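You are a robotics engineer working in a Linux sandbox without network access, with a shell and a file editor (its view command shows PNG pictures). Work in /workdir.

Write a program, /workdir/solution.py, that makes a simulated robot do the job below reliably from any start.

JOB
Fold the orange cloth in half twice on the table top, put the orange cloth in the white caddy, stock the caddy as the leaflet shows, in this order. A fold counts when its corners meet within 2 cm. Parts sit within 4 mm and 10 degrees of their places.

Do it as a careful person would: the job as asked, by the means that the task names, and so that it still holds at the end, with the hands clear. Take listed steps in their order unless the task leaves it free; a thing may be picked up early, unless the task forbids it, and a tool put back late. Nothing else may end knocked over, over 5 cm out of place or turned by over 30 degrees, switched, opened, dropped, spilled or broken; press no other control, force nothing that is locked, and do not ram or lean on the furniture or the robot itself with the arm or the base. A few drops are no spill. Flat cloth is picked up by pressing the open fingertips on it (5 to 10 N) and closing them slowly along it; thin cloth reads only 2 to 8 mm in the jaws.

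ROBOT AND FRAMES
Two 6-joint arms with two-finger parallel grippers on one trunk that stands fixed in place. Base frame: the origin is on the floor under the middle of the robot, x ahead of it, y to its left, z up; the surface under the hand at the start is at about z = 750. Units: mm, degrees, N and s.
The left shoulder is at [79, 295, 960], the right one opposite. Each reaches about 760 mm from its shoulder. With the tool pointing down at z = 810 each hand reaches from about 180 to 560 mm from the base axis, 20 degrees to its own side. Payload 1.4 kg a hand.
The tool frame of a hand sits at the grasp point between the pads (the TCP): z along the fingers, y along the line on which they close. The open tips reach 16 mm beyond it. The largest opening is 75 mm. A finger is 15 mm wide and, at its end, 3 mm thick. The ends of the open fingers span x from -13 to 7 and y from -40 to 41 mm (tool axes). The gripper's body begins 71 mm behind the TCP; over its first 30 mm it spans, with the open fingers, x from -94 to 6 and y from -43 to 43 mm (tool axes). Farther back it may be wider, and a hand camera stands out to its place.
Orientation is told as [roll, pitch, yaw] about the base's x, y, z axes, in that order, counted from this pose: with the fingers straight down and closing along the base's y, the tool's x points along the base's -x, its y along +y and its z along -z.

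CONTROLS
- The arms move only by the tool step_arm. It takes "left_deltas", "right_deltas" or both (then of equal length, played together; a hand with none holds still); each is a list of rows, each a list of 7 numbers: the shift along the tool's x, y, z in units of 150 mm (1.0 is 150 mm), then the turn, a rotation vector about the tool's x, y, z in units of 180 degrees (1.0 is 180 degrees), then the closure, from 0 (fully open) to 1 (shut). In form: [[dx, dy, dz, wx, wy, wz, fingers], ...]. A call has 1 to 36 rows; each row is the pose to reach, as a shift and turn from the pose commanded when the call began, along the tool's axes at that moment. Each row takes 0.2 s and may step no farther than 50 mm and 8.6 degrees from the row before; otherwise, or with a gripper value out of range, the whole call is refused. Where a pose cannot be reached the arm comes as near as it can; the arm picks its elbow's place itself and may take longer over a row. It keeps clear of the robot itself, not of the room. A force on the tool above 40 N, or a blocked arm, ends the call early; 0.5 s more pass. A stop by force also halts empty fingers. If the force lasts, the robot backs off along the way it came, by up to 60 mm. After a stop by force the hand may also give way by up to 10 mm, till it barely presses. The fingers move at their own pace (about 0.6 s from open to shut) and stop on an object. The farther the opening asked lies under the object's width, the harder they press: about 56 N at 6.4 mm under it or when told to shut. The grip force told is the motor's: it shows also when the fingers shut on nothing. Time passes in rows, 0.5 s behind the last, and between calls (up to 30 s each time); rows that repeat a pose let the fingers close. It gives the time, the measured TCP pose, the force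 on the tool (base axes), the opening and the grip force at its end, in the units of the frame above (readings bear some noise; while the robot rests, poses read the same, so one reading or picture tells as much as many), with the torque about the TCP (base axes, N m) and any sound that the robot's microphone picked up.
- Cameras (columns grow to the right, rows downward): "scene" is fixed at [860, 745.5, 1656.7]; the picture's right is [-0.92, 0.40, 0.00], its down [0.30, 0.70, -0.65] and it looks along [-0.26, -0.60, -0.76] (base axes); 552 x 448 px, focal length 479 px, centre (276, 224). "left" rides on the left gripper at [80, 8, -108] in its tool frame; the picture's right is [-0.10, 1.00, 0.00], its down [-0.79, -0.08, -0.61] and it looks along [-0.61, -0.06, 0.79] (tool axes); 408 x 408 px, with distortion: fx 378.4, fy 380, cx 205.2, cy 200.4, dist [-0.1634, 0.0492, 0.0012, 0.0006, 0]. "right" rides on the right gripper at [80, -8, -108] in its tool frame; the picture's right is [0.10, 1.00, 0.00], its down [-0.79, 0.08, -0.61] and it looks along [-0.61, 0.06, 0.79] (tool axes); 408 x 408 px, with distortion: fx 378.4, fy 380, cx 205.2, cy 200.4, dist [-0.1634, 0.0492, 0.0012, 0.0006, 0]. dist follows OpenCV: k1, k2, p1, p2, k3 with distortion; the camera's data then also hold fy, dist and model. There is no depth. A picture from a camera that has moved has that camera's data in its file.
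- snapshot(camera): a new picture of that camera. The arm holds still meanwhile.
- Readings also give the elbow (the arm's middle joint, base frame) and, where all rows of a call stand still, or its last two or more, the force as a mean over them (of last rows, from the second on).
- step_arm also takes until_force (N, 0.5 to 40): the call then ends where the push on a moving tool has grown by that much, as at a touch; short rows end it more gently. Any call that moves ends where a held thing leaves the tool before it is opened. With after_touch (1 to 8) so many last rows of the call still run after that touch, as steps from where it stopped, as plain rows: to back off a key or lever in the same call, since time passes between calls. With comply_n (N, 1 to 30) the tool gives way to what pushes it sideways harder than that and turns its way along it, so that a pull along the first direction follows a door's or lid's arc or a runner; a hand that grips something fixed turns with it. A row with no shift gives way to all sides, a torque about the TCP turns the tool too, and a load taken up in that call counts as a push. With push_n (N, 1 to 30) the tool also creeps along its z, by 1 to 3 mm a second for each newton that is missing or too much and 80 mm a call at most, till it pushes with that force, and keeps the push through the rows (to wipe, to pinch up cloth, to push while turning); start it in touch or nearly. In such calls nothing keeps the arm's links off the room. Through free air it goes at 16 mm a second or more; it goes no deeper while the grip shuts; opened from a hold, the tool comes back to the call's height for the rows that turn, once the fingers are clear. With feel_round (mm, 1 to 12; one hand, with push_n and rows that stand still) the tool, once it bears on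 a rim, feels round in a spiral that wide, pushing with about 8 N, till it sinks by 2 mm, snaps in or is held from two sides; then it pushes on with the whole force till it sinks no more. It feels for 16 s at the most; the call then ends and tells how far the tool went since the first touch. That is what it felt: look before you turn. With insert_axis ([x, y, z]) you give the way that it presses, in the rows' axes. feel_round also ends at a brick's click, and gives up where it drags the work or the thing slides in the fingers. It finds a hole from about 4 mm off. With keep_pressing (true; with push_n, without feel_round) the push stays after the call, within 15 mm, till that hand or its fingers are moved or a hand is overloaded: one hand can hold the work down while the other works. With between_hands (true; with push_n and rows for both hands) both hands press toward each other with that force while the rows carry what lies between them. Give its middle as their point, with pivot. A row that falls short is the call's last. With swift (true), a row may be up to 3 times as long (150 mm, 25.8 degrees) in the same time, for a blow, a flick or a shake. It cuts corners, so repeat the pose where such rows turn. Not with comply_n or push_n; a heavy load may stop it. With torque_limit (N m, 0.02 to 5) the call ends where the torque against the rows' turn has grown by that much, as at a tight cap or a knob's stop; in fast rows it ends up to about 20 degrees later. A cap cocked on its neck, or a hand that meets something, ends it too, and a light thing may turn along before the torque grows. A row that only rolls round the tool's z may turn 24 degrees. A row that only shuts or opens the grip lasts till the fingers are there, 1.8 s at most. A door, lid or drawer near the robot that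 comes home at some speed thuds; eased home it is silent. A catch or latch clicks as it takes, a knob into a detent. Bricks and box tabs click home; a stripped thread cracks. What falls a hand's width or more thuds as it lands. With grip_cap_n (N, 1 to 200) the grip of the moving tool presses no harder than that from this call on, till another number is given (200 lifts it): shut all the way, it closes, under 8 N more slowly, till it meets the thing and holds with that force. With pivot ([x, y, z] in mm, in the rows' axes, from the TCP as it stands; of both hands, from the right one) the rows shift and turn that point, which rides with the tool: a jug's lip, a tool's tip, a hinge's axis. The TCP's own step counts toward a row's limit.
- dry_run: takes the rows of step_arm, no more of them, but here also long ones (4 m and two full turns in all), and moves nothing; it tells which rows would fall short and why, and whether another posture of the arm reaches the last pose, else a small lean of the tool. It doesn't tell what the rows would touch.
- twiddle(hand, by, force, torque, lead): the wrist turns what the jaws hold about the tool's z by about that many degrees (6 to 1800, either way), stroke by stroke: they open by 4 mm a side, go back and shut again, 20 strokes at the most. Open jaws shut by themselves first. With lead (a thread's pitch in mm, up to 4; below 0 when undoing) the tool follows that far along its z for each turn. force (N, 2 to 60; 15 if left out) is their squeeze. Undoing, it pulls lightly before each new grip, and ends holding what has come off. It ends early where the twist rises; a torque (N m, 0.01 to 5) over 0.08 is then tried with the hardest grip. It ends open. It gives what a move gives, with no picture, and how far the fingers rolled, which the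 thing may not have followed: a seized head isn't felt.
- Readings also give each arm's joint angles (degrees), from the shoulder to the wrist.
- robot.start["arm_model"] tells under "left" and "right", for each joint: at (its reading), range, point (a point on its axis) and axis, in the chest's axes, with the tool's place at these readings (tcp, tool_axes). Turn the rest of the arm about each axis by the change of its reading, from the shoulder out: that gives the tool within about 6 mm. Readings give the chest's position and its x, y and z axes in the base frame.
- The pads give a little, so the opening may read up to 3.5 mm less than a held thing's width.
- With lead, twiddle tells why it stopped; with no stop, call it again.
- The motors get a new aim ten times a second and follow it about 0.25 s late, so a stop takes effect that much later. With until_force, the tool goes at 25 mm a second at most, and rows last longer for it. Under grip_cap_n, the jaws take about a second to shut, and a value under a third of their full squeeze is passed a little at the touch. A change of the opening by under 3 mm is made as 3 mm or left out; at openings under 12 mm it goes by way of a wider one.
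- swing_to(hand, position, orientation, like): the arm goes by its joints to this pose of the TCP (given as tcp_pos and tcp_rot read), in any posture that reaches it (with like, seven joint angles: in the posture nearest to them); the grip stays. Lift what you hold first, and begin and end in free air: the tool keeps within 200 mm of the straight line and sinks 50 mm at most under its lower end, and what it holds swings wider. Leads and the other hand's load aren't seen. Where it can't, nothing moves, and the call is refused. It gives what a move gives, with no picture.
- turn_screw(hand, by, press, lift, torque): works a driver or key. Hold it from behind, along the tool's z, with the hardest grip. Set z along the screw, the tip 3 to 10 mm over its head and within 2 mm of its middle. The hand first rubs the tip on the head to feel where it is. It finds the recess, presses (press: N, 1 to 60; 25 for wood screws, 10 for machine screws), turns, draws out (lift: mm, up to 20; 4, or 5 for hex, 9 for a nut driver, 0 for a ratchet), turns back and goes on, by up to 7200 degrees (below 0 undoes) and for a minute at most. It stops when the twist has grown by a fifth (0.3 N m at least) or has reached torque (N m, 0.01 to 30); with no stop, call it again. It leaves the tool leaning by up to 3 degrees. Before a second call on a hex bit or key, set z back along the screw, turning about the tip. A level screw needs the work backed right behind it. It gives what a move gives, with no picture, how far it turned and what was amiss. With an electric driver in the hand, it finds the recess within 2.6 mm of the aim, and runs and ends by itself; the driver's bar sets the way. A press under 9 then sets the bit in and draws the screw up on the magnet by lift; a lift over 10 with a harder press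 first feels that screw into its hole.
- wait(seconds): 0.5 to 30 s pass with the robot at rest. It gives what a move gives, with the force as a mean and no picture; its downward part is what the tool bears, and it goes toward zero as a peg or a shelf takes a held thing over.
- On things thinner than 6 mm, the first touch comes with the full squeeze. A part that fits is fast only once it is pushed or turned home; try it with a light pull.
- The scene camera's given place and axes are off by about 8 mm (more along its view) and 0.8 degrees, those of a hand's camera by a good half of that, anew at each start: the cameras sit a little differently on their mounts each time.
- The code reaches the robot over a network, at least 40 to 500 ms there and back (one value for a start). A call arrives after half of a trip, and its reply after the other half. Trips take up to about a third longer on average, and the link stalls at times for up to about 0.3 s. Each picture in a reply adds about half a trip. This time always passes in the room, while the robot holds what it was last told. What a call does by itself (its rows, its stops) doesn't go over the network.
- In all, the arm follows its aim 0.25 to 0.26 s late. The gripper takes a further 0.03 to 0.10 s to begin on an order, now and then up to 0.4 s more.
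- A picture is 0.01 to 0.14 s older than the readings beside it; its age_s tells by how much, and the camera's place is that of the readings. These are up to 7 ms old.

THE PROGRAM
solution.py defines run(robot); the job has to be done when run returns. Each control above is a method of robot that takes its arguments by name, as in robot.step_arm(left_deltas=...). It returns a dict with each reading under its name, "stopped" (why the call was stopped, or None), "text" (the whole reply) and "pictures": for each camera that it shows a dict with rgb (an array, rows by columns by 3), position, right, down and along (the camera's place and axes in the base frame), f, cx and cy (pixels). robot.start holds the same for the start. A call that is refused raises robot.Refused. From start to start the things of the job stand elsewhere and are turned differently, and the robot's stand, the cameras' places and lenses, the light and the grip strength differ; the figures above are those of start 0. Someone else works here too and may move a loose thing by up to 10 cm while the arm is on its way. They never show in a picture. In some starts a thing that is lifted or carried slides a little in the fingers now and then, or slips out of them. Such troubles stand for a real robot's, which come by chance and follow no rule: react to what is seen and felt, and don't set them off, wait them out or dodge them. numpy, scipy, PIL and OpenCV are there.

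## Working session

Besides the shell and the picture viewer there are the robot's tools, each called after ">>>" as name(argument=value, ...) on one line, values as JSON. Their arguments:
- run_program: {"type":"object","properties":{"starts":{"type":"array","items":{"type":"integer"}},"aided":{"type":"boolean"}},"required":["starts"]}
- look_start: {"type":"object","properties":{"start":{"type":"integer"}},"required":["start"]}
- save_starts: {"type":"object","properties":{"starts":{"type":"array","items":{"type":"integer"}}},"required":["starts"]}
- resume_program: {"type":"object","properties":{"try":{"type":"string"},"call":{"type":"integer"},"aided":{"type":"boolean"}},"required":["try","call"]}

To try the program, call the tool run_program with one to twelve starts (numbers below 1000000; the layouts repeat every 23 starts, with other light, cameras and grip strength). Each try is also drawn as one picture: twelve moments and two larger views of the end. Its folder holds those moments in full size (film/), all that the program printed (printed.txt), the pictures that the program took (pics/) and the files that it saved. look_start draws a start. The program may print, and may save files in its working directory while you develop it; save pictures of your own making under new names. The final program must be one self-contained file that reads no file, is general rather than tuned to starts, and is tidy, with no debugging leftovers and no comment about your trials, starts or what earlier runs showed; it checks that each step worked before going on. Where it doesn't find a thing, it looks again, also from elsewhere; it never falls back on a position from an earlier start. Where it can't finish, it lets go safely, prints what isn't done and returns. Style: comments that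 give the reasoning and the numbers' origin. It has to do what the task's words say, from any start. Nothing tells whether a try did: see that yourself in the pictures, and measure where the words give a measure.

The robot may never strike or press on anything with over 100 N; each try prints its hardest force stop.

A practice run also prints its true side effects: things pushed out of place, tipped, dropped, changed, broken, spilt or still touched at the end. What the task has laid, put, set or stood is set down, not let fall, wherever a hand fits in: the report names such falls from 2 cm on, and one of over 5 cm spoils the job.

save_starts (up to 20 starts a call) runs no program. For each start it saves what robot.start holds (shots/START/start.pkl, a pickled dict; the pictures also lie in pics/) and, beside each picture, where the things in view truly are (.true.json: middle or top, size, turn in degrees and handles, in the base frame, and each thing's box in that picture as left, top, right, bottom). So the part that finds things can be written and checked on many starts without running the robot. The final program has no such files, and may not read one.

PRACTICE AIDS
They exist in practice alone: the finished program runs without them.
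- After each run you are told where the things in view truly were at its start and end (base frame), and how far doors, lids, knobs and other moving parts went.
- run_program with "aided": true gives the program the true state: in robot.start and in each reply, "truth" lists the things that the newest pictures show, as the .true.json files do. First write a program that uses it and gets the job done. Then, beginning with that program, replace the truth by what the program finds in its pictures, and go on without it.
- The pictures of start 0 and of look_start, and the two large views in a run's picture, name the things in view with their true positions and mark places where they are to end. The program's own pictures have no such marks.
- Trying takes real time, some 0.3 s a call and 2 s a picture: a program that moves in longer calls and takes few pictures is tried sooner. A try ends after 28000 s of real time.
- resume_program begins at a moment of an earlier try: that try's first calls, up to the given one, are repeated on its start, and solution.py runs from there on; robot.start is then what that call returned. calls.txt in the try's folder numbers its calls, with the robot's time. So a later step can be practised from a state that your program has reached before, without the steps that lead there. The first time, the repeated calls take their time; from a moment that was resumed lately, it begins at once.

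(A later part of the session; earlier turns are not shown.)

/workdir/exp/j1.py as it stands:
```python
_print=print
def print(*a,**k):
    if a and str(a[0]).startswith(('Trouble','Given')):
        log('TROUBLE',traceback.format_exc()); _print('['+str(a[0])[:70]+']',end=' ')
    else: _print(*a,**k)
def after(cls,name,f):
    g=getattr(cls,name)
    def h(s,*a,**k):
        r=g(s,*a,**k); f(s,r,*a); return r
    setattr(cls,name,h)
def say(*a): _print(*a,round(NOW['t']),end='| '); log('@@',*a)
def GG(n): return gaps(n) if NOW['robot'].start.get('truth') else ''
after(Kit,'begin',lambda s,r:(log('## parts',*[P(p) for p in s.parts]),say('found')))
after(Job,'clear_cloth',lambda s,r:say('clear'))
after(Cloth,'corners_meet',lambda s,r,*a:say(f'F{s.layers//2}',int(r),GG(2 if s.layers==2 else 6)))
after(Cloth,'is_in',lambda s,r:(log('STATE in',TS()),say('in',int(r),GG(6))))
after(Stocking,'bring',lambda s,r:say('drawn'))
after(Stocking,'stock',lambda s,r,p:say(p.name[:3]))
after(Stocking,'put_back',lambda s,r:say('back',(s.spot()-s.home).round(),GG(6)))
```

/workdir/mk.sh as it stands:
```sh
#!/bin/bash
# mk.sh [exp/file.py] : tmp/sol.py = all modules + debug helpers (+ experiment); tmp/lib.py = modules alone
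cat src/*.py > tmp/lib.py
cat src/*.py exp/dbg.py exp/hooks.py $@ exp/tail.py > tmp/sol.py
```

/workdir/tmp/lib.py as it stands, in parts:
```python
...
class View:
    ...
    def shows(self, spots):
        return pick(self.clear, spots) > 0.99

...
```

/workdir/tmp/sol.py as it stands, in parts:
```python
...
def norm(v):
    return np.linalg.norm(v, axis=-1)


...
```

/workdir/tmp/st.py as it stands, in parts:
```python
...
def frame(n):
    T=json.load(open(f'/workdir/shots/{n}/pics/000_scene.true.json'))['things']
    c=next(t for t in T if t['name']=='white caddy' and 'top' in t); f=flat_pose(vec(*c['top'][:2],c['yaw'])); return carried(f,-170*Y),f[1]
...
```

```bash
cd /workdir; python - <<'EOF'
p='src/10_geometry.py'; s=open(p).read()
s='''"""Folds the orange cloth twice, lays it in the white caddy and stocks the caddy as the leaflet shows.

The hands' cameras find the table's edge, the caddy, the cloth and the five parts, and calibrate the soft
arms on the way. Lengths are in mm, angles in degrees; a pose is (place, axes as columns) in the base frame.
"""
'''+s
open(p,'w').write(s)
EOF
./mk.sh; cp tmp/lib.py solution.py; python -c "import ast;ast.parse(open('solution.py').read())"; cp solution.py tmp/tidy078.py; grep -n -i "trial\|start [0-9]\|run [0-9]\|debug\|layout" solution.py | head
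```

```text
(no output)
```

>>> run_program(starts=[2739,2740,2741,2744,2745,2746,2748,2751,2752,2754,2755,2757])

```text
start 2739: the program ran to its end; ended at 790 s after 347 calls; force stops 0; side effects: none; picture: runs/078_start2739/film.png
truly, at the start (base frame, mm): orange cloth middle [500.0, 116.0, 754.0], its own corners [[505.0, 290.0, 754.0], [326.0, 118.0, 753.0], [507.0, -48.0, 753.0], [660.0, 104.0, 753.0]], 97% lying open; table top top [885.0, 36.0, 750.0], turned -45.0 degrees; white caddy top [723.0, 281.0, 754.0], turned -135.0 degrees; sealed blue spray middle [324.0, -83.0, 814.0], turned -50.0 degrees; small refill bottle middle [266.0, -46.0, 800.0], turned -121.0 degrees; small water bottle middle [306.0, -7.0, 800.0], turned -50.0 degrees; orange funnel middle [310.0, 51.0, 781.0], turned 35.0 degrees; neck brush middle [368.0, -138.0, 812.0], turned -50.0 degrees; kit board middle [354.0, -64.0, 769.0], turned -140.0 degrees; wiping cloth middle [429.0, -272.0, 760.0], its own corners [[439.0, -219.0, 753.0], [548.0, -249.0, 753.0], [480.0, -316.0, 760.0], [297.0, -264.0, 767.0]], 65% lying open; sponge middle [580.0, -99.0, 766.0]; small funnel middle [665.0, -7.0, 784.0], turned -45.0 degrees
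truly, at the end (base frame, mm): orange cloth middle [708.0, 261.0, 769.0], its own corners [[621.0, 280.0, 761.0], [634.0, 264.0, 758.0], [642.0, 271.0, 757.0], [624.0, 282.0, 775.0]], 27% lying open; white caddy top [721.0, 262.0, 754.0], turned -138.0 degrees; sealed blue spray middle [876.0, 231.0, 812.0], turned 17.0 degrees; small refill bottle middle [840.0, 200.0, 798.0], turned 65.0 degrees; small water bottle middle [802.0, 166.0, 798.0], turned 111.0 degrees; orange funnel middle [760.0, 128.0, 785.0], turned 41.0 degrees; neck brush middle [727.0, 99.0, 810.0], turned 1.0 degrees; bottle carton lid middle [569.0, -457.0, 878.0], turned to -0.0 degrees (shut 0.0, open 150.0); wiping cloth middle [429.0, -272.0, 760.0], its own corners [[439.0, -219.0, 753.0], [548.0, -249.0, 753.0], [480.0, -316.0, 760.0], [297.0, -264.0, 767.0]], 65% lying open; bottle carton middle [576.0, -449.0, 814.0], turned -45.0 degrees
truly, parts that move: bottle carton lid turns from 0 (shut) to 150 (open) degrees: -0 at the start, -0 to -0 on the way, -0 at the end; black spray button slides from 0 (shut) to 6 (open) mm: -0 at the start, -0 to -0 on the way, -0 at the end; white spray button slides from 0 (shut) to 6 (open) mm: -0 at the start, -0 to -0 on the way, -0 at the end
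The job is done.

start 2740: the program ran to its end; ended at 608 s after 313 calls; force stops 0; side effects: none; picture: runs/078_start2740/film.png
truly, at the start (base frame, mm): orange cloth middle [499.0, -54.0, 754.0], its own corners [[489.0, 120.0, 754.0], [325.0, -67.0, 753.0], [520.0, -217.0, 753.0], [659.0, -52.0, 753.0]], 98% lying open; white caddy top [723.0, 139.0, 754.0], turned -135.0 degrees; sealed blue spray middle [354.0, -176.0, 814.0], turned -60.0 degrees; small refill bottle middle [260.0, -170.0, 800.0], turned -151.0 degrees; small water bottle middle [335.0, -119.0, 800.0], turned 18.0 degrees; orange funnel middle [386.0, -241.0, 787.0], turned -60.0 degrees; neck brush middle [329.0, -274.0, 812.0], turned -60.0 degrees; kit board middle [330.0, -199.0, 769.0], turned -150.0 degrees; wiping cloth middle [429.0, -414.0, 760.0], its own corners [[439.0, -360.0, 753.0], [548.0, -390.0, 753.0], [480.0, -458.0, 760.0], [297.0, -405.0, 767.0]], 65% lying open; sponge middle [580.0, -240.0, 766.0]
truly, at the end (base frame, mm): orange cloth middle [730.0, 150.0, 769.0], its own corners [[744.0, 215.0, 758.0], [724.0, 234.0, 757.0], [726.0, 234.0, 766.0], [718.0, 217.0, 757.0]], 27% lying open; white caddy top [727.0, 138.0, 754.0], turned -136.0 degrees; sealed blue spray middle [884.0, 112.0, 812.0], turned -64.0 degrees; small refill bottle middle [848.0, 79.0, 798.0], turned 30.0 degrees; small water bottle middle [812.0, 44.0, 798.0], turned -160.0 degrees; orange funnel middle [771.0, 5.0, 785.0], turned 114.0 degrees; neck brush middle [738.0, -25.0, 810.0], turned -18.0 degrees; wiping cloth middle [429.0, -414.0, 760.0], its own corners [[439.0, -360.0, 753.0], [548.0, -390.0, 753.0], [480.0, -458.0, 760.0], [297.0, -405.0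, 767.0]], 65% lying open; kit board middle [335.0, -199.0, 769.0], turned -148.0 degrees; bottle carton lid middle [569.0, -598.0, 878.0], turned to -0.0 degrees (shut 0.0, open 150.0); bottle carton middle [576.0, -590.0, 814.0], turned -45.0 degrees
truly, parts that move: bottle carton lid turns from 0 (shut) to 150 (open) degrees: -0 at the start, -0 to -0 on the way, -0 at the end; black spray button slides from 0 (shut) to 6 (open) mm: -0 at the start, -0 to -0 on the way, -0 at the end; white spray button slides from 0 (shut) to 6 (open) mm: -0 at the start, -0 to -0 on the way, -0 at the end
The job is done.

start 2741: the program ran to its end; ended at 624 s after 278 calls; force stops 0; side effects: none; picture: runs/078_start2741/film.png
truly, at the start (base frame, mm): orange cloth middle [479.0, -26.0, 754.0], its own corners [[483.0, 149.0, 754.0], [305.0, -25.0, 753.0], [487.0, -190.0, 753.0], [639.0, -37.0, 753.0]], 97% lying open; white caddy top [688.0, 175.0, 754.0], turned -135.0 degrees; sealed blue spray middle [271.0, -231.0, 814.0], turned -171.0 degrees; small refill bottle middle [380.0, -70.0, 771.0], turned 67.0 degrees; small water bottle middle [293.0, -160.0, 800.0], turned -35.0 degrees; orange funnel middle [374.0, -209.0, 787.0], turned -44.0 degrees; neck brush middle [328.0, -257.0, 812.0], turned -44.0 degrees; kit board middle [308.0, -184.0, 769.0], turned -134.0 degrees; wiping cloth middle [394.0, -378.0, 760.0], its own corners [[404.0, -325.0, 753.0], [512.0, -355.0, 753.0], [445.0, -422.0, 760.0], [262.0, -370.0, 767.0]], 65% lying open; sponge middle [544.0, -205.0, 766.0]; small funnel middle [629.0, -113.0, 784.0], turned -45.0 degrees; black spray button middle [705.0, -207.0, 863.0], slid to -0.0 (shut 0.0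, open 6.0); label middle [599.0, -369.0, 751.0], turned -45.0 degrees; sprayer middle [705.0, -207.0, 806.0], turned -5.0 degrees; label middle [623.0, -345.0, 751.0], turned -45.0 degrees; label backing card middle [629.0, -375.0, 750.0], turned -45.0 degrees
truly, at the end (base frame, mm): orange cloth middle [692.0, 175.0, 768.0], its own corners [[709.0, 250.0, 762.0], [705.0, 260.0, 767.0], [697.0, 257.0, 773.0], [702.0, 256.0, 757.0]], 26% lying open; white caddy top [691.0, 163.0, 754.0], turned -138.0 degrees; sealed blue spray middle [847.0, 134.0, 812.0], turned 30.0 degrees; small refill bottle middle [811.0, 102.0, 798.0], turned -124.0 degrees; small water bottle middle [773.0, 67.0, 798.0], turned 152.0 degrees; orange funnel middle [731.0, 29.0, 785.0], turned 128.0 degrees; neck brush middle [698.0, 0.0, 810.0], turned -1.0 degrees; wiping cloth middle [394.0, -378.0, 760.0], its own corners [[404.0, -325.0, 753.0], [512.0, -355.0, 753.0], [445.0, -422.0, 760.0], [262.0, -370.0, 767.0]], 65% lying open; bottle carton lid middle [533.0, -563.0, 878.0], turned to -0.0 degrees (shut 0.0, open 150.0); kit board middle [311.0, -184.0, 769.0], turned -132.0 degrees; bottle carton middle [541.0, -555.0, 814.0], turned -45.0 degrees
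truly, parts that move: black spray button slides from 0 (shut) to 6 (open) mm: -0 at the start, -0 to -0 on the way, -0 at the end; bottle carton lid turns from 0 (shut) to 150 (open) degrees: -0 at the start, -0 to -0 on the way, -0 at the end; white spray button slides from 0 (shut) to 6 (open) mm: -0 at the start, -0 to -0 on the way, -0 at the end
The job is done.

start 2744: the program ran to its end; ended at 631 s after 324 calls; force stops 0; side effects: none; picture: runs/078_start2744/film.png
truly, at the start (base frame, mm): orange cloth middle [549.0, 127.0, 754.0], its own corners [[557.0, 301.0, 754.0], [375.0, 132.0, 753.0], [553.0, -37.0, 753.0], [708.0, 112.0, 753.0]], 98% lying open; table top top [920.0, 72.0, 750.0], turned -45.0 degrees; white caddy top [759.0, 316.0, 754.0], turned -135.0 degrees; sealed blue spray middle [251.0, -78.0, 766.0], turned 121.0 degrees; small refill bottle middle [365.0, -24.0, 800.0], turned 66.0 degrees; small water bottle middle [318.0, 21.0, 800.0], turned 43.0 degrees; orange funnel middle [461.0, -35.0, 787.0], turned 46.0 degrees; neck brush middle [389.0, -107.0, 812.0], turned -59.0 degrees; kit board middle [388.0, -32.0, 769.0], turned -149.0 degrees; bottle carton lid middle [604.0, -421.0, 878.0], turned to -0.0 degrees (shut 0.0, open 150.0); wiping cloth middle [465.0, -237.0, 760.0], its own corners [[475.0, -183.0, 753.0], [583.0, -213.0, 753.0], [516.0, -281.0, 760.0], [332.0, -229.0, 767.0]], 65% lying open; bottle carton middle [612.0, -413.0, 814.0], turned -45.0 degrees
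truly, at the end (base frame, mm): orange cloth middle [751.0, 312.0, 767.0], its own corners [[754.0, 393.0, 763.0], [754.0, 395.0, 768.0], [742.0, 392.0, 773.0], [758.0, 394.0, 757.0]], 26% lying open; table top top [920.0, 72.0, 750.0], turned -45.0 degrees; white caddy top [762.0, 322.0, 754.0], turned -135.0 degrees; sealed blue spray middle [919.0, 300.0, 812.0], turned 5.0 degrees; small refill bottle middle [885.0, 265.0, 798.0], turned 89.0 degrees; small water bottle middle [848.0, 230.0, 798.0], turned 156.0 degrees; orange funnel middle [808.0, 190.0, 785.0], turned 90.0 degrees; neck brush middle [778.0, 159.0, 810.0], turned 34.0 degrees; bottle carton lid middle [604.0, -421.0, 878.0], turned to -0.0 degrees (shut 0.0, open 150.0); wiping cloth middle [465.0, -237.0, 760.0], its own corners [[475.0, -183.0, 753.0], [583.0, -213.0, 753.0], [516.0, -281.0, 760.0], [332.0, -229.0, 767.0]], 65% lying open; bottle carton middle [612.0, -413.0, 814.0], turned -45.0 degrees
truly, parts that move: bottle carton lid turns from 0 (shut) to 150 (open) degrees: -0 at the start, -0 to -0 on the way, -0 at the end; black spray button slides from 0 (shut) to 6 (open) mm: -0 at the start, -0 to -0 on the way, -0 at the end; white spray button slides from 0 (shut) to 6 (open) mm: -0 at the start, -0 to -0 on the way, -0 at the end
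The job is done.

start 2745: the program ran to its end; ended at 621 s after 301 calls; force stops 0; side effects: none; picture: runs/078_start2745/film.png
truly, at the start (base frame, mm): orange cloth middle [515.0, 10.0, 754.0], its own corners [[518.0, 184.0, 754.0], [340.0, 11.0, 753.0], [523.0, -154.0, 753.0], [674.0, -1.0, 753.0]], 97% lying open; table top top [885.0, -34.0, 750.0], turned -45.0 degrees; white caddy top [723.0, 210.0, 754.0], turned -135.0 degrees; sealed blue spray middle [287.0, -175.0, 814.0], turned -39.0 degrees; small refill bottle middle [338.0, -135.0, 800.0], turned -66.0 degrees; small water bottle middle [273.0, -100.0, 800.0], turned 128.0 degrees; orange funnel middle [458.0, -160.0, 781.0], turned -48.0 degrees; neck brush middle [340.0, -220.0, 812.0], turned -39.0 degrees; kit board middle [313.0, -150.0, 769.0], turned -129.0 degrees; wiping cloth middle [429.0, -343.0, 760.0], its own corners [[439.0, -290.0, 753.0], [548.0, -319.0, 753.0], [480.0, -387.0, 760.0], [297.0, -335.0, 767.0]], 65% lying open; sponge middle [580.0, -170.0, 766.0]; small funnel middle [665.0, -78.0, 784.0], turned -45.0 degrees
truly, at the end (base frame, mm): orange cloth middle [719.0, 215.0, 767.0], its own corners [[724.0, 290.0, 762.0], [717.0, 303.0, 765.0], [711.0, 298.0, 772.0], [725.0, 290.0, 757.0]], 28% lying open; table top top [885.0, -34.0, 750.0], turned -45.0 degrees; white caddy top [723.0, 208.0, 754.0], turned -135.0 degrees; sealed blue spray middle [880.0, 185.0, 812.0], turned -39.0 degrees; small refill bottle middle [845.0, 152.0, 798.0], turned 120.0 degrees; small water bottle middle [808.0, 116.0, 798.0], turned -43.0 degrees; orange funnel middle [769.0, 76.0, 785.0], turned 159.0 degrees; neck brush middle [737.0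, 45.0, 810.0], turned 12.0 degrees; wiping cloth middle [429.0, -343.0, 760.0], its own corners [[439.0, -290.0, 753.0], [548.0, -319.0, 753.0], [480.0, -387.0, 760.0], [297.0, -335.0, 767.0]], 65% lying open; bottle carton lid middle [569.0, -527.0, 878.0], turned to -0.0 degrees (shut 0.0, open 150.0); kit board middle [313.0, -150.0, 769.0], turned -129.0 degrees; bottle carton middle [576.0, -520.0, 814.0], turned -45.0 degrees
truly, parts that move: bottle carton lid turns from 0 (shut) to 150 (open) degrees: -0 at the start, -0 to -0 on the way, -0 at the end; black spray button slides from 0 (shut) to 6 (open) mm: -0 at the start, -0 to -0 on the way, -0 at the end; white spray button slides from 0 (shut) to 6 (open) mm: -0 at the start, -0 to -0 on the way, -0 at the end
The job is done.

start 2746: the program ran to its end; ended at 633 s after 314 calls; force stops 0; side effects: none; picture: runs/078_start2746/film.png
truly, at the start (base frame, mm): orange cloth middle [517.0, 28.0, 754.0], its own corners [[529.0, 202.0, 754.0], [343.0, 37.0, 753.0], [517.0, -136.0, 753.0], [676.0, 10.0, 753.0]], 98% lying open; table top top [885.0, -34.0, 750.0], turned -45.0 degrees; white caddy top [723.0, 210.0, 754.0], turned -135.0 degrees; sealed blue spray middle [203.0, -200.0, 765.0], turned -42.0 degrees; small refill bottle middle [307.0, -188.0, 800.0], turned -32.0 degrees; small water bottle middle [320.0, -59.0, 800.0], turned -45.0 degrees; orange funnel middle [456.0, -165.0, 781.0], turned 49.0 degrees; neck brush middle [353.0, -209.0, 812.0], turned -45.0 degrees; kit board middle [334.0, -136.0, 769.0], turned -135.0 degrees; wiping cloth middle [429.0, -343.0, 760.0], its own corners [[439.0, -290.0, 753.0], [548.0, -319.0, 753.0], [480.0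, -387.0, 760.0], [297.0, -335.0, 767.0]], 65% lying open; sponge middle [580.0, -170.0, 766.0]; label middle [635.0, -333.0, 751.0], turned -45.0 degrees; label middle [659.0, -309.0, 751.0], turned -45.0 degrees; bottle carton lid middle [569.0, -527.0, 878.0], turned to -0.0 degrees (shut 0.0, open 150.0); small funnel middle [665.0, -78.0, 784.0], turned -45.0 degrees; label backing card middle [665.0, -339.0, 750.0], turned -45.0 degrees
truly, at the end (base frame, mm): orange cloth middle [721.0, 219.0, 770.0], its own corners [[736.0, 292.0, 757.0], [731.0, 307.0, 757.0], [721.0, 303.0, 767.0], [719.0, 274.0, 757.0]], 26% lying open; white caddy top [725.0, 220.0, 754.0], turned -134.0 degrees; sealed blue spray middle [882.0, 200.0, 812.0], turned 28.0 degrees; small refill bottle middle [848.0, 165.0, 798.0], turned 34.0 degrees; small water bottle middle [813.0, 129.0, 798.0], turned 138.0 degrees; orange funnel middle [774.0, 89.0, 785.0], turned -93.0 degrees; neck brush middle [742.0, 58.0, 810.0], turned 1.0 degrees; wiping cloth middle [429.0, -343.0, 760.0], its own corners [[439.0, -290.0, 753.0], [548.0, -319.0, 753.0], [480.0, -387.0, 760.0], [297.0, -335.0, 767.0]], 65% lying open; bottle carton lid middle [569.0, -527.0, 878.0], turned to -0.0 degrees (shut 0.0, open 150.0); bottle carton middle [576.0, -520.0, 814.0], turned -45.0 degrees; kit board middle [335.0, -136.0, 769.0], turned -134.0 degrees
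truly, parts that move: bottle carton lid turns from 0 (shut) to 150 (open) degrees: -0 at the start, -0 to -0 on the way, -0 at the end; black spray button slides from 0 (shut) to 6 (open) mm: -0 at the start, -0 to -0 on the way, -0 at the end; white spray button slides from 0 (shut) to 6 (open) mm: -0 at the start, -0 to -0 on the way, -0 at the end
Trouble: the spray does not stand
The job is done.

start 2748: the program ran to its end; ended at 645 s after 339 calls; force stops 0; side effects: none; picture: runs/078_start2748/film.png
truly, at the start (base frame, mm): orange cloth middle [515.0, 10.0, 754.0], its own corners [[518.0, 184.0, 754.0], [340.0, 11.0, 753.0], [523.0, -154.0, 753.0], [674.0, -1.0, 753.0]], 97% lying open; table top top [885.0, -34.0, 750.0], turned -45.0 degrees; white caddy top [723.0, 210.0, 754.0], turned -135.0 degrees; sealed blue spray middle [201.0, -201.0, 765.0], turned -36.0 degrees; small refill bottle middle [344.0, -117.0, 800.0], turned -44.0 degrees; small water bottle middle [272.0, -90.0, 800.0], turned -44.0 degrees; orange funnel middle [334.0, -37.0, 781.0], turned -57.0 degrees; neck brush middle [345.0, -216.0, 812.0], turned -44.0 degrees; kit board middle [325.0, -143.0, 769.0], turned -134.0 degrees; wiping cloth middle [429.0, -343.0, 760.0], its own corners [[439.0, -290.0, 753.0], [548.0, -319.0, 753.0], [480.0, -387.0, 760.0], [297.0, -335.0, 767.0]], 65% lying open; sponge middle [580.0, -170.0, 766.0]; label middle [635.0, -333.0, 751.0], turned -45.0 degrees; label middle [659.0, -309.0, 751.0], turned -45.0 degrees; small funnel middle [665.0, -78.0, 784.0], turned -45.0 degrees; bottle carton lid middle [569.0, -527.0, 878.0], turned to -0.0 degrees (shut 0.0, open 150.0); black spray button middle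 [740.0, -172.0, 863.0], slid to -0.0 (shut 0.0, open 6.0)
truly, at the end (base frame, mm): orange cloth middle [715.0, 207.0, 769.0], its own corners [[728.0, 282.0, 760.0], [733.0, 293.0, 764.0], [718.0, 288.0, 770.0], [739.0, 276.0, 757.0]], 27% lying open; white caddy top [714.0, 198.0, 754.0], turned -137.0 degrees; sealed blue spray middle [870.0, 171.0, 812.0], turned 16.0 degrees; small refill bottle middle [834.0, 138.0, 798.0], turned -19.0 degrees; small water bottle middle [796.0, 103.0, 798.0], turned 127.0 degrees; orange funnel middle [755.0, 65.0, 785.0], turned -48.0 degrees; neck brush middle [723.0, 35.0, 810.0], turned 59.0 degrees; wiping cloth middle [429.0, -343.0, 760.0], its own corners [[439.0, -290.0, 753.0], [548.0, -319.0, 753.0], [480.0, -387.0, 760.0], [297.0, -335.0, 767.0]], 65% lying open; bottle carton lid middle [569.0, -527.0, 878.0], turned to -0.0 degrees (shut 0.0, open 150.0); bottle carton middle [576.0, -520.0, 814.0], turned -45.0 degrees; kit board middle [326.0, -145.0, 769.0], turned -134.0 degrees
truly, parts that move: bottle carton lid turns from 0 (shut) to 150 (open) degrees: -0 at the start, -0 to -0 on the way, -0 at the end; black spray button slides from 0 (shut) to 6 (open) mm: -0 at the start, -0 to -0 on the way, -0 at the end; white spray button slides from 0 (shut) to 6 (open) mm: -0 at the start, -0 to -0 on the way, -0 at the end
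Trouble: the spray does not stand
The job is done.

start 2751: the program ran to its end; ended at 656 s after 344 calls; force stops 0; side effects: none; picture: runs/078_start2751/film.png
truly, at the start (base frame, mm): orange cloth middle [521.0, 101.0, 754.0], its own corners [[519.0, 275.0, 754.0], [348.0, 95.0, 753.0], [535.0, -63.0, 753.0], [681.0, 95.0, 753.0]], 98% lying open; white caddy top [723.0, 281.0, 754.0], turned -135.0 degrees; sealed blue spray middle [346.0, 117.0, 766.0], turned -29.0 degrees; small refill bottle middle [340.0, -6.0, 800.0], turned 72.0 degrees; small water bottle middle [247.0, -163.0, 768.0], turned -43.0 degrees; orange funnel middle [452.0, -83.0, 781.0], turned 141.0 degrees; neck brush middle [353.0, -138.0, 812.0], turned -45.0 degrees; kit board middle [334.0, -65.0, 769.0], turned -135.0 degrees; wiping cloth middle [429.0, -272.0, 760.0], its own corners [[439.0, -219.0, 753.0], [548.0, -248.0, 753.0], [481.0, -316.0, 760.0], [297.0, -264.0, 767.0]], 65% lying open; sponge middle [580.0, -99.0, 766.0]; small funnel middle [665.0, -7.0, 784.0], turned -45.0 degrees; label middle [635.0, -262.0, 751.0], turned -45.0 degrees; label middle [659.0, -238.0, 751.0], turned -45.0 degrees; black spray button middle [740.0, -101.0, 863.0], slid to -0.0 (shut 0.0, open 6.0); sprayer middle [740.0, -101.0, 806.0], turned -5.0 degrees
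truly, at the end (base frame, mm): orange cloth middle [724.0, 282.0, 767.0], its own corners [[730.0, 361.0, 762.0], [732.0, 370.0, 766.0], [720.0, 362.0, 773.0], [734.0, 359.0, 757.0]], 27% lying open; white caddy top [725.0, 280.0, 754.0], turned -136.0 degrees; sealed blue spray middle [881.0, 255.0, 812.0], turned -52.0 degrees; small refill bottle middle [846.0, 221.0, 798.0], turned 98.0 degrees; small water bottle middle [809.0, 186.0, 798.0], turned -75.0 degrees; orange funnel middle [768.0, 148.0, 785.0], turned 147.0 degrees; neck brush middle [737.0, 117.0, 810.0], turned -3.0 degrees; bottle carton lid middle [569.0, -457.0, 878.0], turned to -0.0 degrees (shut 0.0, open 150.0); wiping cloth middle [429.0, -272.0, 760.0], its own corners [[439.0, -219.0, 753.0], [548.0, -248.0, 753.0], [481.0, -316.0, 760.0], [297.0, -264.0, 767.0]], 65% lying open; bottle carton middle [576.0, -449.0, 814.0], turned -45.0 degrees
truly, parts that move: black spray button slides from 0 (shut) to 6 (open) mm: -0 at the start, -0 to -0 on the way, -0 at the end; bottle carton lid turns from 0 (shut) to 150 (open) degrees: -0 at the start, -0 to -0 on the way, -0 at the end; white spray button slides from 0 (shut) to 6 (open) mm: -0 at the start, -0 to -0 on the way, -0 at the end
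The job is done.

start 2752: the program ran to its end; ended at 772 s after 374 calls; force stops 0; side effects: none; picture: runs/078_start2752/film.png
truly, at the start (base frame, mm): orange cloth middle [513.0, 37.0, 754.0], its own corners [[523.0, 211.0, 754.0], [339.0, 44.0, 753.0], [515.0, -128.0, 753.0], [672.0, 20.0, 753.0]], 98% lying open; table top top [885.0, -34.0, 750.0], turned -45.0 degrees; white caddy top [723.0, 210.0, 754.0], turned -135.0 degrees; sealed blue spray middle [279.0, -257.0, 766.0], turned -44.0 degrees; small refill bottle middle [359.0, 20.0, 771.0], turned -39.0 degrees; small water bottle middle [221.0, -197.0, 768.0], turned 139.0 degrees; orange funnel middle [413.0, -158.0, 787.0], turned -40.0 degrees; neck brush middle [371.0, -209.0, 812.0], turned -40.0 degrees; kit board middle [345.0, -138.0, 769.0], turned -130.0 degrees; wiping cloth middle [429.0, -343.0, 760.0], its own corners [[439.0, -290.0, 753.0], [548.0, -319.0, 753.0], [480.0, -387.0, 760.0], [297.0, -335.0, 767.0]], 65% lying open; sponge middle [580.0, -170.0, 766.0]; small funnel middle [665.0, -78.0, 784.0], turned -45.0 degrees
truly, at the end (base frame, mm): orange cloth middle [725.0, 212.0, 768.0], its own corners [[733.0, 291.0, 762.0], [730.0, 293.0, 768.0], [736.0, 293.0, 773.0], [735.0, 291.0, 757.0]], 26% lying open; table top top [885.0, -34.0, 750.0], turned -45.0 degrees; white caddy top [725.0, 204.0, 754.0], turned -137.0 degrees; sealed blue spray middle [882.0, 178.0, 812.0], turned -168.0 degrees; small refill bottle middle [846.0, 145.0, 798.0], turned -50.0 degrees; small water bottle middle [808.0, 110.0, 798.0], turned -9.0 degrees; orange funnel middle [769.0, 72.0, 785.0], turned 121.0 degrees; neck brush middle [735.0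, 41.0, 810.0], turned 104.0 degrees; wiping cloth middle [429.0, -343.0, 760.0], its own corners [[439.0, -290.0, 753.0], [548.0, -319.0, 753.0], [480.0, -387.0, 760.0], [297.0, -335.0, 767.0]], 65% lying open; bottle carton lid middle [569.0, -527.0, 878.0], turned to -0.0 degrees (shut 0.0, open 150.0); bottle carton middle [576.0, -520.0, 814.0], turned -45.0 degrees; kit board middle [348.0, -138.0, 769.0], turned -129.0 degrees
truly, parts that move: bottle carton lid turns from 0 (shut) to 150 (open) degrees: -0 at the start, -0 to -0 on the way, -0 at the end; black spray button slides from 0 (shut) to 6 (open) mm: -0 at the start, -0 to -0 on the way, -0 at the end; white spray button slides from 0 (shut) to 6 (open) mm: -0 at the start, -0 to -0 on the way, -0 at the end
The job is done.

start 2754: the program ran to its end; ended at 617 s after 315 calls; force stops 0; side effects: none; picture: runs/078_start2754/film.png
truly, at the start (base frame, mm): orange cloth middle [498.0, -82.0, 754.0], its own corners [[375.0, 41.0, 754.0], [376.0, -207.0, 753.0], [621.0, -190.0, 753.0], [616.0, 25.0, 753.0]], 97% lying open; white caddy top [513.0, 210.0, 754.0], turned -90.0 degrees; sealed blue spray middle [402.0, -267.0, 814.0], turned -135.0 degrees; small refill bottle middle [467.0, -237.0, 800.0], turned 64.0 degrees; small water bottle middle [417.0, -352.0, 800.0], turned -4.0 degrees; orange funnel middle [531.0, -246.0, 787.0], turned 12.0 degrees; neck brush middle [545.0, -311.0, 812.0], turned 12.0 degrees; kit board middle [474.0, -287.0, 769.0], turned -78.0 degrees; white caddy middle [541.0, 210.0, 768.0], turned -90.0 degrees
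truly, at the end (base frame, mm): orange cloth middle [505.0, 220.0, 768.0], its own corners [[460.0, 279.0, 762.0], [438.0, 273.0, 763.0], [439.0, 275.0, 769.0], [459.0, 276.0, 757.0]], 27% lying open; white caddy top [517.0, 202.0, 754.0], turned -91.0 degrees; sealed blue spray middle [644.0, 296.0, 812.0], turned -46.0 degrees; small refill bottle middle [644.0, 247.0, 798.0], turned 156.0 degrees; small water bottle middle [644.0, 196.0, 798.0], turned 82.0 degrees; orange funnel middle [643.0, 140.0, 785.0], turned 39.0 degrees; neck brush middle [642.0, 96.0, 810.0], turned 102.0 degrees; kit board middle [474.0, -287.0, 769.0], turned -78.0 degrees
truly, parts that move: black spray button slides from 0 (shut) to 6 (open) mm: -0 at the start, -0 to -0 on the way, -0 at the end; white spray button slides from 0 (shut) to 6 (open) mm: -0 at the start, -0 to -0 on the way, -0 at the end; bottle carton lid turns from 0 (shut) to 150 (open) degrees: -0 at the start, -0 to -0 on the way, -0 at the end
The job is done.

start 2755: the program ran to its end; ended at 969 s after 432 calls; force stops 0; side effects: none; picture: runs/078_start2755/film.png
truly, at the start (base frame, mm): orange cloth middle [474.0, 5.0, 754.0], its own corners [[467.0, 179.0, 754.0], [300.0, -5.0, 753.0], [492.0, -158.0, 753.0], [634.0, 4.0, 753.0]], 98% lying open; table top top [850.0, -70.0, 750.0], turned -45.0 degrees; white caddy top [688.0, 175.0, 754.0], turned -135.0 degrees; sealed blue spray middle [272.0, -198.0, 814.0], turned -25.0 degrees; small refill bottle middle [282.0, -72.0, 800.0], turned 171.0 degrees; small water bottle middle [244.0, -124.0, 800.0], turned 50.0 degrees; orange funnel middle [424.0, -204.0, 781.0], turned -110.0 degrees; neck brush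 middle [291.0, -240.0, 812.0], turned -53.0 degrees; kit board middle [283.0, -166.0, 769.0], turned -143.0 degrees; wiping cloth middle [394.0, -378.0, 760.0], its own corners [[404.0, -325.0, 753.0], [512.0, -355.0, 753.0], [445.0, -422.0, 760.0], [262.0, -370.0, 767.0]], 65% lying open; sponge middle [544.0, -205.0, 766.0]; label middle [599.0, -369.0, 751.0], turned -45.0 degrees; label middle [623.0, -345.0, 751.0], turned -45.0 degrees; bottle carton lid middle [533.0, -563.0, 878.0], turned to -0.0 degrees (shut 0.0, open 150.0); dust cap middle [705.0, -207.0, 862.0], turned -5.0 degrees; black spray button middle [705.0, -207.0, 863.0], slid to -0.0 (shut 0.0, open 6.0)
truly, at the end (base frame, mm): orange cloth middle [690.0, 166.0, 770.0], its own corners [[710.0, 237.0, 765.0], [695.0, 250.0, 774.0], [704.0, 244.0, 779.0], [685.0, 239.0, 757.0]], 25% lying open; white caddy top [690.0, 157.0, 754.0], turned -139.0 degrees; sealed blue spray middle [846.0, 125.0, 812.0], turned 72.0 degrees; small refill bottle middle [810.0, 93.0, 798.0], turned 148.0 degrees; small water bottle middle [771.0, 60.0, 798.0], turned -42.0 degrees; orange funnel middle [730.0, 23.0, 785.0], turned 117.0 degrees; neck brush middle [695.0, -7.0, 810.0], turned -12.0 degrees; wiping cloth middle [394.0, -378.0, 760.0], its own corners [[404.0, -325.0, 753.0], [512.0, -355.0, 753.0], [445.0, -422.0, 760.0], [262.0, -370.0, 767.0]], 65% lying open; bottle carton lid middle [533.0, -563.0, 878.0], turned to -0.0 degrees (shut 0.0, open 150.0); kit board middle [285.0, -166.0, 769.0], turned -142.0 degrees; bottle carton middle [541.0, -555.0, 814.0], turned -45.0 degrees
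truly, parts that move: bottle carton lid turns from 0 (shut) to 150 (open) degrees: -0 at the start, -0 to -0 on the way, -0 at the end; black spray button slides from 0 (shut) to 6 (open) mm: -0 at the start, -0 to -0 on the way, -0 at the end; white spray button slides from 0 (shut) to 6 (open) mm: -0 at the start, -0 to -0 on the way, -0 at the end
The job is done.

start 2757: the program ran to its end; ended at 691 s after 381 calls; force stops 0; side effects: none; picture: runs/078_start2757/film.png
truly, at the start (base frame, mm): orange cloth middle [432.0, 321.0, 754.0], its own corners [[313.0, 448.0, 754.0], [306.0, 200.0, 753.0], [552.0, 209.0, 753.0], [554.0, 424.0, 753.0]], 98% lying open; white caddy top [463.0, 610.0, 754.0], turned -90.0 degrees; sealed blue spray middle [426.0, 20.0, 814.0], turned -103.0 degrees; small refill bottle middle [407.0, 204.0, 771.0], turned -168.0 degrees; small water bottle middle [345.0, 113.0, 800.0], turned 118.0 degrees; orange funnel middle [495.0, 113.0, 787.0], turned 9.0 degrees; neck brush middle [505.0, 48.0, 812.0], turned 9.0 degrees; small funnel middle [625.0, 365.0, 784.0], turned 0.0 degrees; kit board middle [435.0, 75.0, 769.0], turned -81.0 degrees; white caddy middle [491.0, 610.0, 768.0], turned -90.0 degrees; sponge middle [630.0, 240.0, 766.0]
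truly, at the end (base frame, mm): orange cloth middle [463.0, 597.0, 770.0], its own corners [[427.0, 662.0, 760.0], [425.0, 674.0, 763.0], [408.0, 658.0, 767.0], [438.0, 660.0, 757.0]], 27% lying open; white caddy top [468.0, 606.0, 754.0], turned -92.0 degrees; sealed blue spray middle [598.0, 698.0, 812.0], turned -15.0 degrees; small refill bottle middle [595.0, 649.0, 798.0], turned 162.0 degrees; small water bottle middle [595.0, 598.0, 798.0], turned -175.0 degrees; orange funnel middle [593.0, 542.0, 785.0], turned 43.0 degrees; neck brush middle [591.0, 498.0, 810.0], turned 98.0 degrees; white caddy middle [496.0, 605.0, 768.0], turned -92.0 degrees
truly, parts that move: black spray button slides from 0 (shut) to 6 (open) mm: -0 at the start, -0 to -0 on the way, -0 at the end; bottle carton lid turns from 0 (shut) to 150 (open) degrees: -0 at the start, -0 to -0 on the way, -0 at the end
The job is done.
```

```bash
cd /workdir; cat > tmp/ends.py <<'EOF'
import numpy as np
D={
2739:([[621,280,761],[634,264,758],[642,271,757],[624,282,775]],(721,262,-138)),
2740:([[744,215,758],[724,234,757],[726,234,766],[718,217,757]],(727,138,-136)),
2741:([[709,250,762],[705,260,767],[697,257,773],[702,256,757]],(691,163,-138)),
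2744:([[754,393,763],[754,395,768],[742,392,773],[758,394,757]],(762,322,-135)),
2745:([[724,290,762],[717,303,765],[711,298,772],[725,290,757]],(723,208,-135)),
2746:([[736,292,757],[731,307,757],[721,303,767],[719,274,757]],(725,220,-134)),
2748:([[728,282,760],[733,293,764],[718,288,770],[739,276,757]],(714,198,-137)),
2751:([[730,361,762],[732,370,766],[720,362,773],[734,359,757]],(725,280,-136)),
2752:([[733,291,762],[730,293,768],[736,293,773],[735,291,757]],(725,204,-137)),
2754:([[460,279,762],[438,273,763],[439,275,769],[459,276,757]],(517,202,-91)),
2755:([[710,237,765],[695,250,774],[704,244,779],[685,239,757]],(690,157,-139)),
2757:([[427,662,760],[425,674,763],[408,658,767],[438,660,757]],(468,606,-92)),
}
for s,(P,c) in D.items():
    P=np.array(P,float); a=np.radians(c[2]); ex=np.array([np.cos(a),np.sin(a)]); ey=np.array([-ex[1],ex[0]])
    L=np.c_[(P[:,:2]-c[:2])@ex,(P[:,:2]-c[:2])@ey,P[:,2]-750]
    d=np.linalg.norm(L[:,None,:2]-L[:,:2],axis=-1)
    print(s,s%23,L.round().astype(int).tolist(),'max',round(d.max()),[round(d[i,j]) for i in range(4) for j in range(i+1,4)])
EOF
python tmp/ends.py
```

```text
2739 2 [[62, -80, 11], [63, -60, 8], [53, -60, 7], [59, -80, 25]] max 23 [21, 23, 4, 11, 21, 21]
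2740 3 [[-66, -44, 8], [-65, -71, 7], [-66, -70, 16], [-48, -63, 7]] max 28 [28, 26, 26, 2, 18, 19]
2741 4 [[-72, -53, 12], [-75, -63, 17], [-67, -66, 23], [-70, -62, 7]] max 14 [11, 14, 9, 9, 5, 5]
2744 7 [[-45, -56, 13], [-46, -57, 18], [-35, -64, 23], [-48, -54, 7]] max 16 [2, 12, 4, 12, 4, 16]
2745 8 [[-59, -57, 12], [-63, -71, 15], [-55, -72, 22], [-59, -57, 7]] max 16 [15, 15, 1, 8, 15, 16]
2746 9 [[-59, -42, 7], [-67, -56, 7], [-57, -61, 17], [-35, -42, 7]] max 35 [16, 19, 25, 11, 35, 29]
2748 11 [[-68, -52, 10], [-79, -57, 14], [-64, -63, 20], [-71, -40, 7]] max 24 [12, 12, 13, 16, 18, 24]
2751 14 [[-60, -55, 12], [-68, -60, 16], [-53, -62, 23], [-61, -51, 7]] max 14 [9, 10, 4, 14, 11, 14]
2752 15 [[-65, -58, 12], [-64, -62, 18], [-69, -58, 23], [-67, -57, 7]] max 6 [4, 4, 2, 6, 5, 2]
2754 17 [[-76, -58, 12], [-70, -80, 13], [-72, -79, 19], [-73, -59, 7]] max 23 [23, 21, 3, 2, 21, 20]
2755 18 [[-68, -47, 15], [-65, -67, 24], [-68, -56, 29], [-50, -65, 7]] max 25 [20, 9, 25, 11, 15, 20]
2757 20 [[-55, -43, 10], [-66, -45, 13], [-50, -62, 17], [-53, -32, 7]] max 30 [12, 19, 11, 23, 19, 30]
```

```bash
cd /workdir; cat tmp/g1.py; python tmp/g1.py 069 | cut -c1-250; grep -n "F1\|F2\|'in'" exp/j1.py | head -20
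```

```text
import sys,glob,re
import numpy as np
np.set_printoptions(suppress=True,precision=0,linewidth=220)
def T(l):
    m=l[l.rindex(' T ')+3:].split()[:4]
    return np.array([[float(x) for x in c.split(',')] for c in m])
for run in sys.argv[1:]:
  for f in sorted(glob.glob(f'runs/{run}_start*/log.txt')):
    L=open(f).read().split('\n')
    i2=[i for i,l in enumerate(L) if '@@ F2' in l]
    if not i2: continue
    L=L[i2[-1]-3:]
    st=int(re.search(r'start(\d+)',f).group(1))
    print('==',st,'L',st%23)
    last=None
    for l in L:
        if '## measure' in l and ' T ' in l: last=l
        if '## scoop' in l:
            print('  before ',T(last).tolist() if last else '')
            print('  ',l[l.index('## scoop'):].replace('array','').replace(' ',''))
        if 'STATE' in l and ' T ' in l:
            tag=l.split('STATE')[1].split()[0]
            print('  ',tag.ljust(7),T(l).astype(int).tolist(), l[l.index('['):l.rindex(']')].replace(' ','') if tag=='laid' else '')
        if '@@ in' in l: break
== 2693 L 2
  before  [[139.0, -12.0, 8.0], [141.0, -16.0, 13.0], [137.0, -11.0, 19.0], [137.0, -12.0, 1.0]]
   ##scoopTrue[('l',-1,([50.,-20.,1.]),8.8,([185.8,3.8,29.1]),([-42.7,-20.5]))]
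   scooped [[139, -8, 37], [140, -11, 45], [137, -8, 49], [139, -11, 29]] 
   laid    [[-62, 112, 34], [-60, 106, 41], [-63, 108, 46], [-52, 107, 11]] [(([-14.7,123.5,30.1]),([-42.7,-20.5]),([61.8,-19.8,1.]))
   free    [[-64, 111, 12], [-66, 106, 18], [-63, 104, 23], [-61, 106, 7]] 
   in      [[-64, 111, 12], [-66, 106, 18], [-63, 104, 23], [-61, 106, 7]] 
== 2694 L 3
  before  [[139.0, -5.0, 8.0], [142.0, -20.0, 12.0], [141.0, -13.0, 20.0], [136.0, -6.0, 3.0]]
   ##scoopTrue[('l',-1,([50.,-20.,1.]),9.3,([190.4,0.5,24.7]),([-45.4,-16.2]))]
   scooped [[140, -8, 25], [139, -23, 36], [138, -16, 41], [141, -12, 17]] 
   laid    [[-66, 111, 22], [-68, 95, 30], [-69, 99, 37], [-64, 104, 13]] [(([-16.9,119.7,24.9]),([-45.4,-16.2]),([60.8,-19.9,1.]))
   free    [[-68, 109, 12], [-67, 94, 15], [-69, 96, 22], [-66, 99, 7]] 
   in      [[-68, 109, 12], [-67, 94, 15], [-69, 96, 22], [-66, 99, 7]] 
== 2695 L 4
  before  [[144.0, -16.0, 7.0], [146.0, -20.0, 12.0], [151.0, -17.0, 19.0], [141.0, -13.0, 1.0]]
   ##scoopTrue[('l',-1,([50.,-10.,1.]),8.9,([197.5,0.1,24.7]),([-44.7,-18.8]))]
   scooped [[144, -16, 32], [142, -19, 42], [151, -17, 48], [143, -17, 25]] 
   laid    [[-70, 106, 29], [-71, 100, 39], [-64, 99, 45], [-71, 106, 20]] [(([-16.8,122.,26.5]),([-44.7,-18.8]),([60.8,-9.9,1.]))
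   free    [[-71, 103, 13], [-74, 96, 18], [-59, 92, 24], [-71, 103, 7]] 
   in      [[-71, 103, 13], [-74, 96, 18], [-59, 92, 24], [-71, 103, 7]] 
== 2697 L 6
  before  [[138.0, -17.0, 8.0], [143.0, -10.0, 14.0], [142.0, 0.0, 20.0], [138.0, -19.0, 0.0]]
   ##scoopTrue[('l',-1,([45.,0.,-1.]),10.8,([187.1,2.8,25.3]),([-43.4,-23.2]))]
   scooped [[133, -21, 31], [136, -8, 39], [141, 0, 43], [137, -27, 24]] 
   laid    [[-71, 100, 26], [-68, 105, 33], [-61, 110, 41], [-65, 91, 15]] [(([-16.9,120.9,24.7]),([-43.4,-23.2]),([60.5,-0.4,-1.]))
   free    [[-69, 96, 13], [-71, 126, 19], [-62, 127, 25], [-64, 88, 7]] 
   in      [[-69, 96, 13], [-71, 126, 19], [-62, 127, 25], [-64, 88, 7]] 
== 2698 L 7
  before  [[134.0, -17.0, 7.0], [138.0, -24.0, 11.0], [136.0, -16.0, 19.0], [134.0, -16.0, 0.0]]
   ##scoopTrue[('l',-1,([50.,-30.,1.]),8.8,([190.8,1.,22.3]),([-48.7,-21.5]))]
   scooped [[137, -14, 33], [139, -20, 45], [142, -13, 48], [139, -17, 24]] 
   laid    [[-41, 106, 29], [-40, 98, 40], [-37, 104, 45], [-38, 105, 17]] [(([12.1,121.6,24.3]),([-48.7,-21.5]),([60.9,-29.2,1.]))
   free    [[-42, 104, 12], [-42, 94, 17], [-35, 96, 23], [-38, 102, 7]] 
   in      [[-42, 104, 12], [-42, 94, 17], [-35, 96, 23], [-38, 102, 7]] 
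== 2700 L 9
  before  [[139.0, -10.0, 7.0], [144.0, -14.0, 14.0], [136.0, -9.0, 18.0], [139.0, -13.0, 1.0]]
   ##scoopTrue[('l',-1,([50.,-30.,1.]),8.8,([190.8,1.5,23.2]),([-45.5,-18.9]))]
   scooped [[141, -10, 27], [143, -12, 37], [139, -8, 42], [144, -16, 21]] 
   laid    [[-64, 113, 28], [-62, 108, 36], [-66, 112, 42], [-61, 108, 20]] [(([-14.6,122.2,27.7]),([-45.5,-18.9]),([61.3,-29.5,1.]))
   free    [[-65, 112, 12], [-63, 104, 17], [-66, 107, 22], [-60, 104, 7]] 
   in      [[-65, 112, 12], [-63, 104, 17], [-66, 107, 22], [-60, 104, 7]] 
== 2701 L 10
  before  [[134.0, -11.0, 9.0], [134.0, -4.0, 15.0], [141.0, -5.0, 21.0], [131.0, -10.0, 2.0]]
   ##scoopTrue[('l',-1,([50.,-20.,1.]),8.3,([196.4,0.4,24.3]),([-46.5,-16.8]))]
   scooped [[138, -15, 27], [136, -8, 31], [144, -7, 40], [136, -17, 18]] 
   laid    [[-68, 115, 25], [-70, 120, 29], [-61, 115, 40], [-36, 106, 8]] [(([-9.4,125.5,27.7]),([-46.5,-16.8]),([61.7,-19.2,1.]))
   free    [[-64, 114, 16], [-66, 122, 19], [-57, 113, 34], [-36, 103, 7]] 
   in      [[-64, 114, 16], [-66, 122, 19], [-57, 113, 34], [-36, 103, 7]] 
== 2704 L 13
  before  [[135.0, -13.0, 8.0], [131.0, -8.0, 13.0], [136.0, -7.0, 19.0], [133.0, -12.0, 2.0]]
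   ##scoopTrue[('l',-1,([40.,10.,1.]),8.4,([176.5,-3.3,23.8]),([-46.4,-9.]))]
   scooped [[140, -14, 35], [136, -10, 38], [142, -14, 46], [140, -12, 27]] 
   laid    [[-54, 109, 34], [-58, 111, 37], [-52, 105, 43], [-54, 114, 26]] [(([-20.1,119.8,27.1]),([-46.4,-9.]),([61.4,9.9,1.]))
   free    [[-54, 106, 12], [-58, 108, 18], [-49, 102, 22], [-53, 105, 7]] 
   in      [[-54, 106, 12], [-58, 108, 18], [-49, 102, 22], [-53, 105, 7]] 
== 2707 L 16
  before  [[141.0, -5.0, 9.0], [141.0, -16.0, 13.0], [141.0, -10.0, 20.0], [140.0, -11.0, 3.0]]
   ##scoopTrue[('l',-1,([50.,-10.,1.]),8.4,([184.4,0.7,21.4]),([-45.4,-13.6]))]
   scooped [[142, -9, 23], [140, -20, 33], [140, -14, 37], [144, -15, 21]] 
   laid    [[-60, 111, 28], [-62, 99, 35], [-62, 104, 40], [-58, 105, 26]] [(([-18.,120.9,29.3]),([-45.4,-13.6]),([61.5,-9.9,1.]))
   free    [[-62, 108, 12], [-63, 97, 15], [-58, 94, 22], [-52, 88, 7]] 
   in      [[-62, 108, 12], [-63, 97, 15], [-58, 94, 22], [-52, 88, 7]] 
== 2709 L 18
  before  [[148.0, -9.0, 8.0], [142.0, -17.0, 12.0], [139.0, -9.0, 20.0], [148.0, -13.0, 2.0]]
   ##scoopTrue[('l',-1,([50.,-10.,1.]),8.9,([182.4,0.,24.4]),([-45.8,-16.7]))]
   scooped [[149, -10, 28], [142, -20, 36], [140, -12, 39], [151, -15, 24]] 
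   laid    [[-57, 113, 30], [-63, 101, 37], [-66, 108, 41], [-54, 108, 26]] [(([-23.4,124.6,29.2]),([-45.8,-16.7]),([61.5,-10.,1.]))
   free    [[-59, 112, 12], [-65, 101, 16], [-64, 102, 22], [-57, 106, 7]] 
   in      [[-59, 112, 12], [-65, 101, 16], [-64, 102, 22], [-57, 106, 7]] 
== 2711 L 20
  before  [[145.0, -8.0, 8.0], [134.0, -11.0, 12.0], [132.0, -6.0, 18.0], [144.0, -12.0, 2.0]]
   ##scoopTrue[('l',-1,([40.,0.,1.]),8.3,([181.6,0.4,25.]),([-47.9,-18.1]))]
   scooped [[148, -9, 32], [135, -13, 38], [133, -9, 42], [148, -11, 31]] 
   laid    [[-52, 113, 33], [-65, 107, 36], [-67, 109, 42], [-51, 111, 31]] [(([-19.1,122.6,29.4]),([-47.9,-18.1]),([61.5,0.3,1.]))
   free    [[-55, 109, 12], [-68, 105, 13], [-65, 102, 19], [-52, 101, 7]] 
   in      [[-55, 109, 12], [-68, 105, 13], [-65, 102, 19], [-52, 101, 7]] 
== 2712 L 21
  before  [[136.0, -12.0, 8.0], [130.0, -8.0, 13.0], [127.0, 2.0, 20.0], [138.0, -14.0, 1.0]]
   ##scoopTrue[('l',-1,([40.,0.,1.]),8.2,([178.7,-0.,23.9]),([-48.2,-19.5]))]
   scooped [[141, -10, 35], [133, -6, 40], [133, -1, 41], [143, -10, 32]] 
   laid    [[-49, 110, 34], [-57, 111, 40], [-57, 117, 43], [-47, 111, 31]] [(([-12.5,120.8,28.6]),([-48.2,-19.5]),([61.3,0.3,1.]))
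   free    [[-56, 113, 11], [-65, 115, 15], [-60, 114, 22], [-43, 94, 7]] 
   in      [[-56, 113, 11], [-65, 115, 15], [-60, 114, 22], [-43, 94, 7]] 
16:after(Cloth,'is_in',lambda s,r:(log('STATE in',TS()),say('in',int(r),GG(6))))
```

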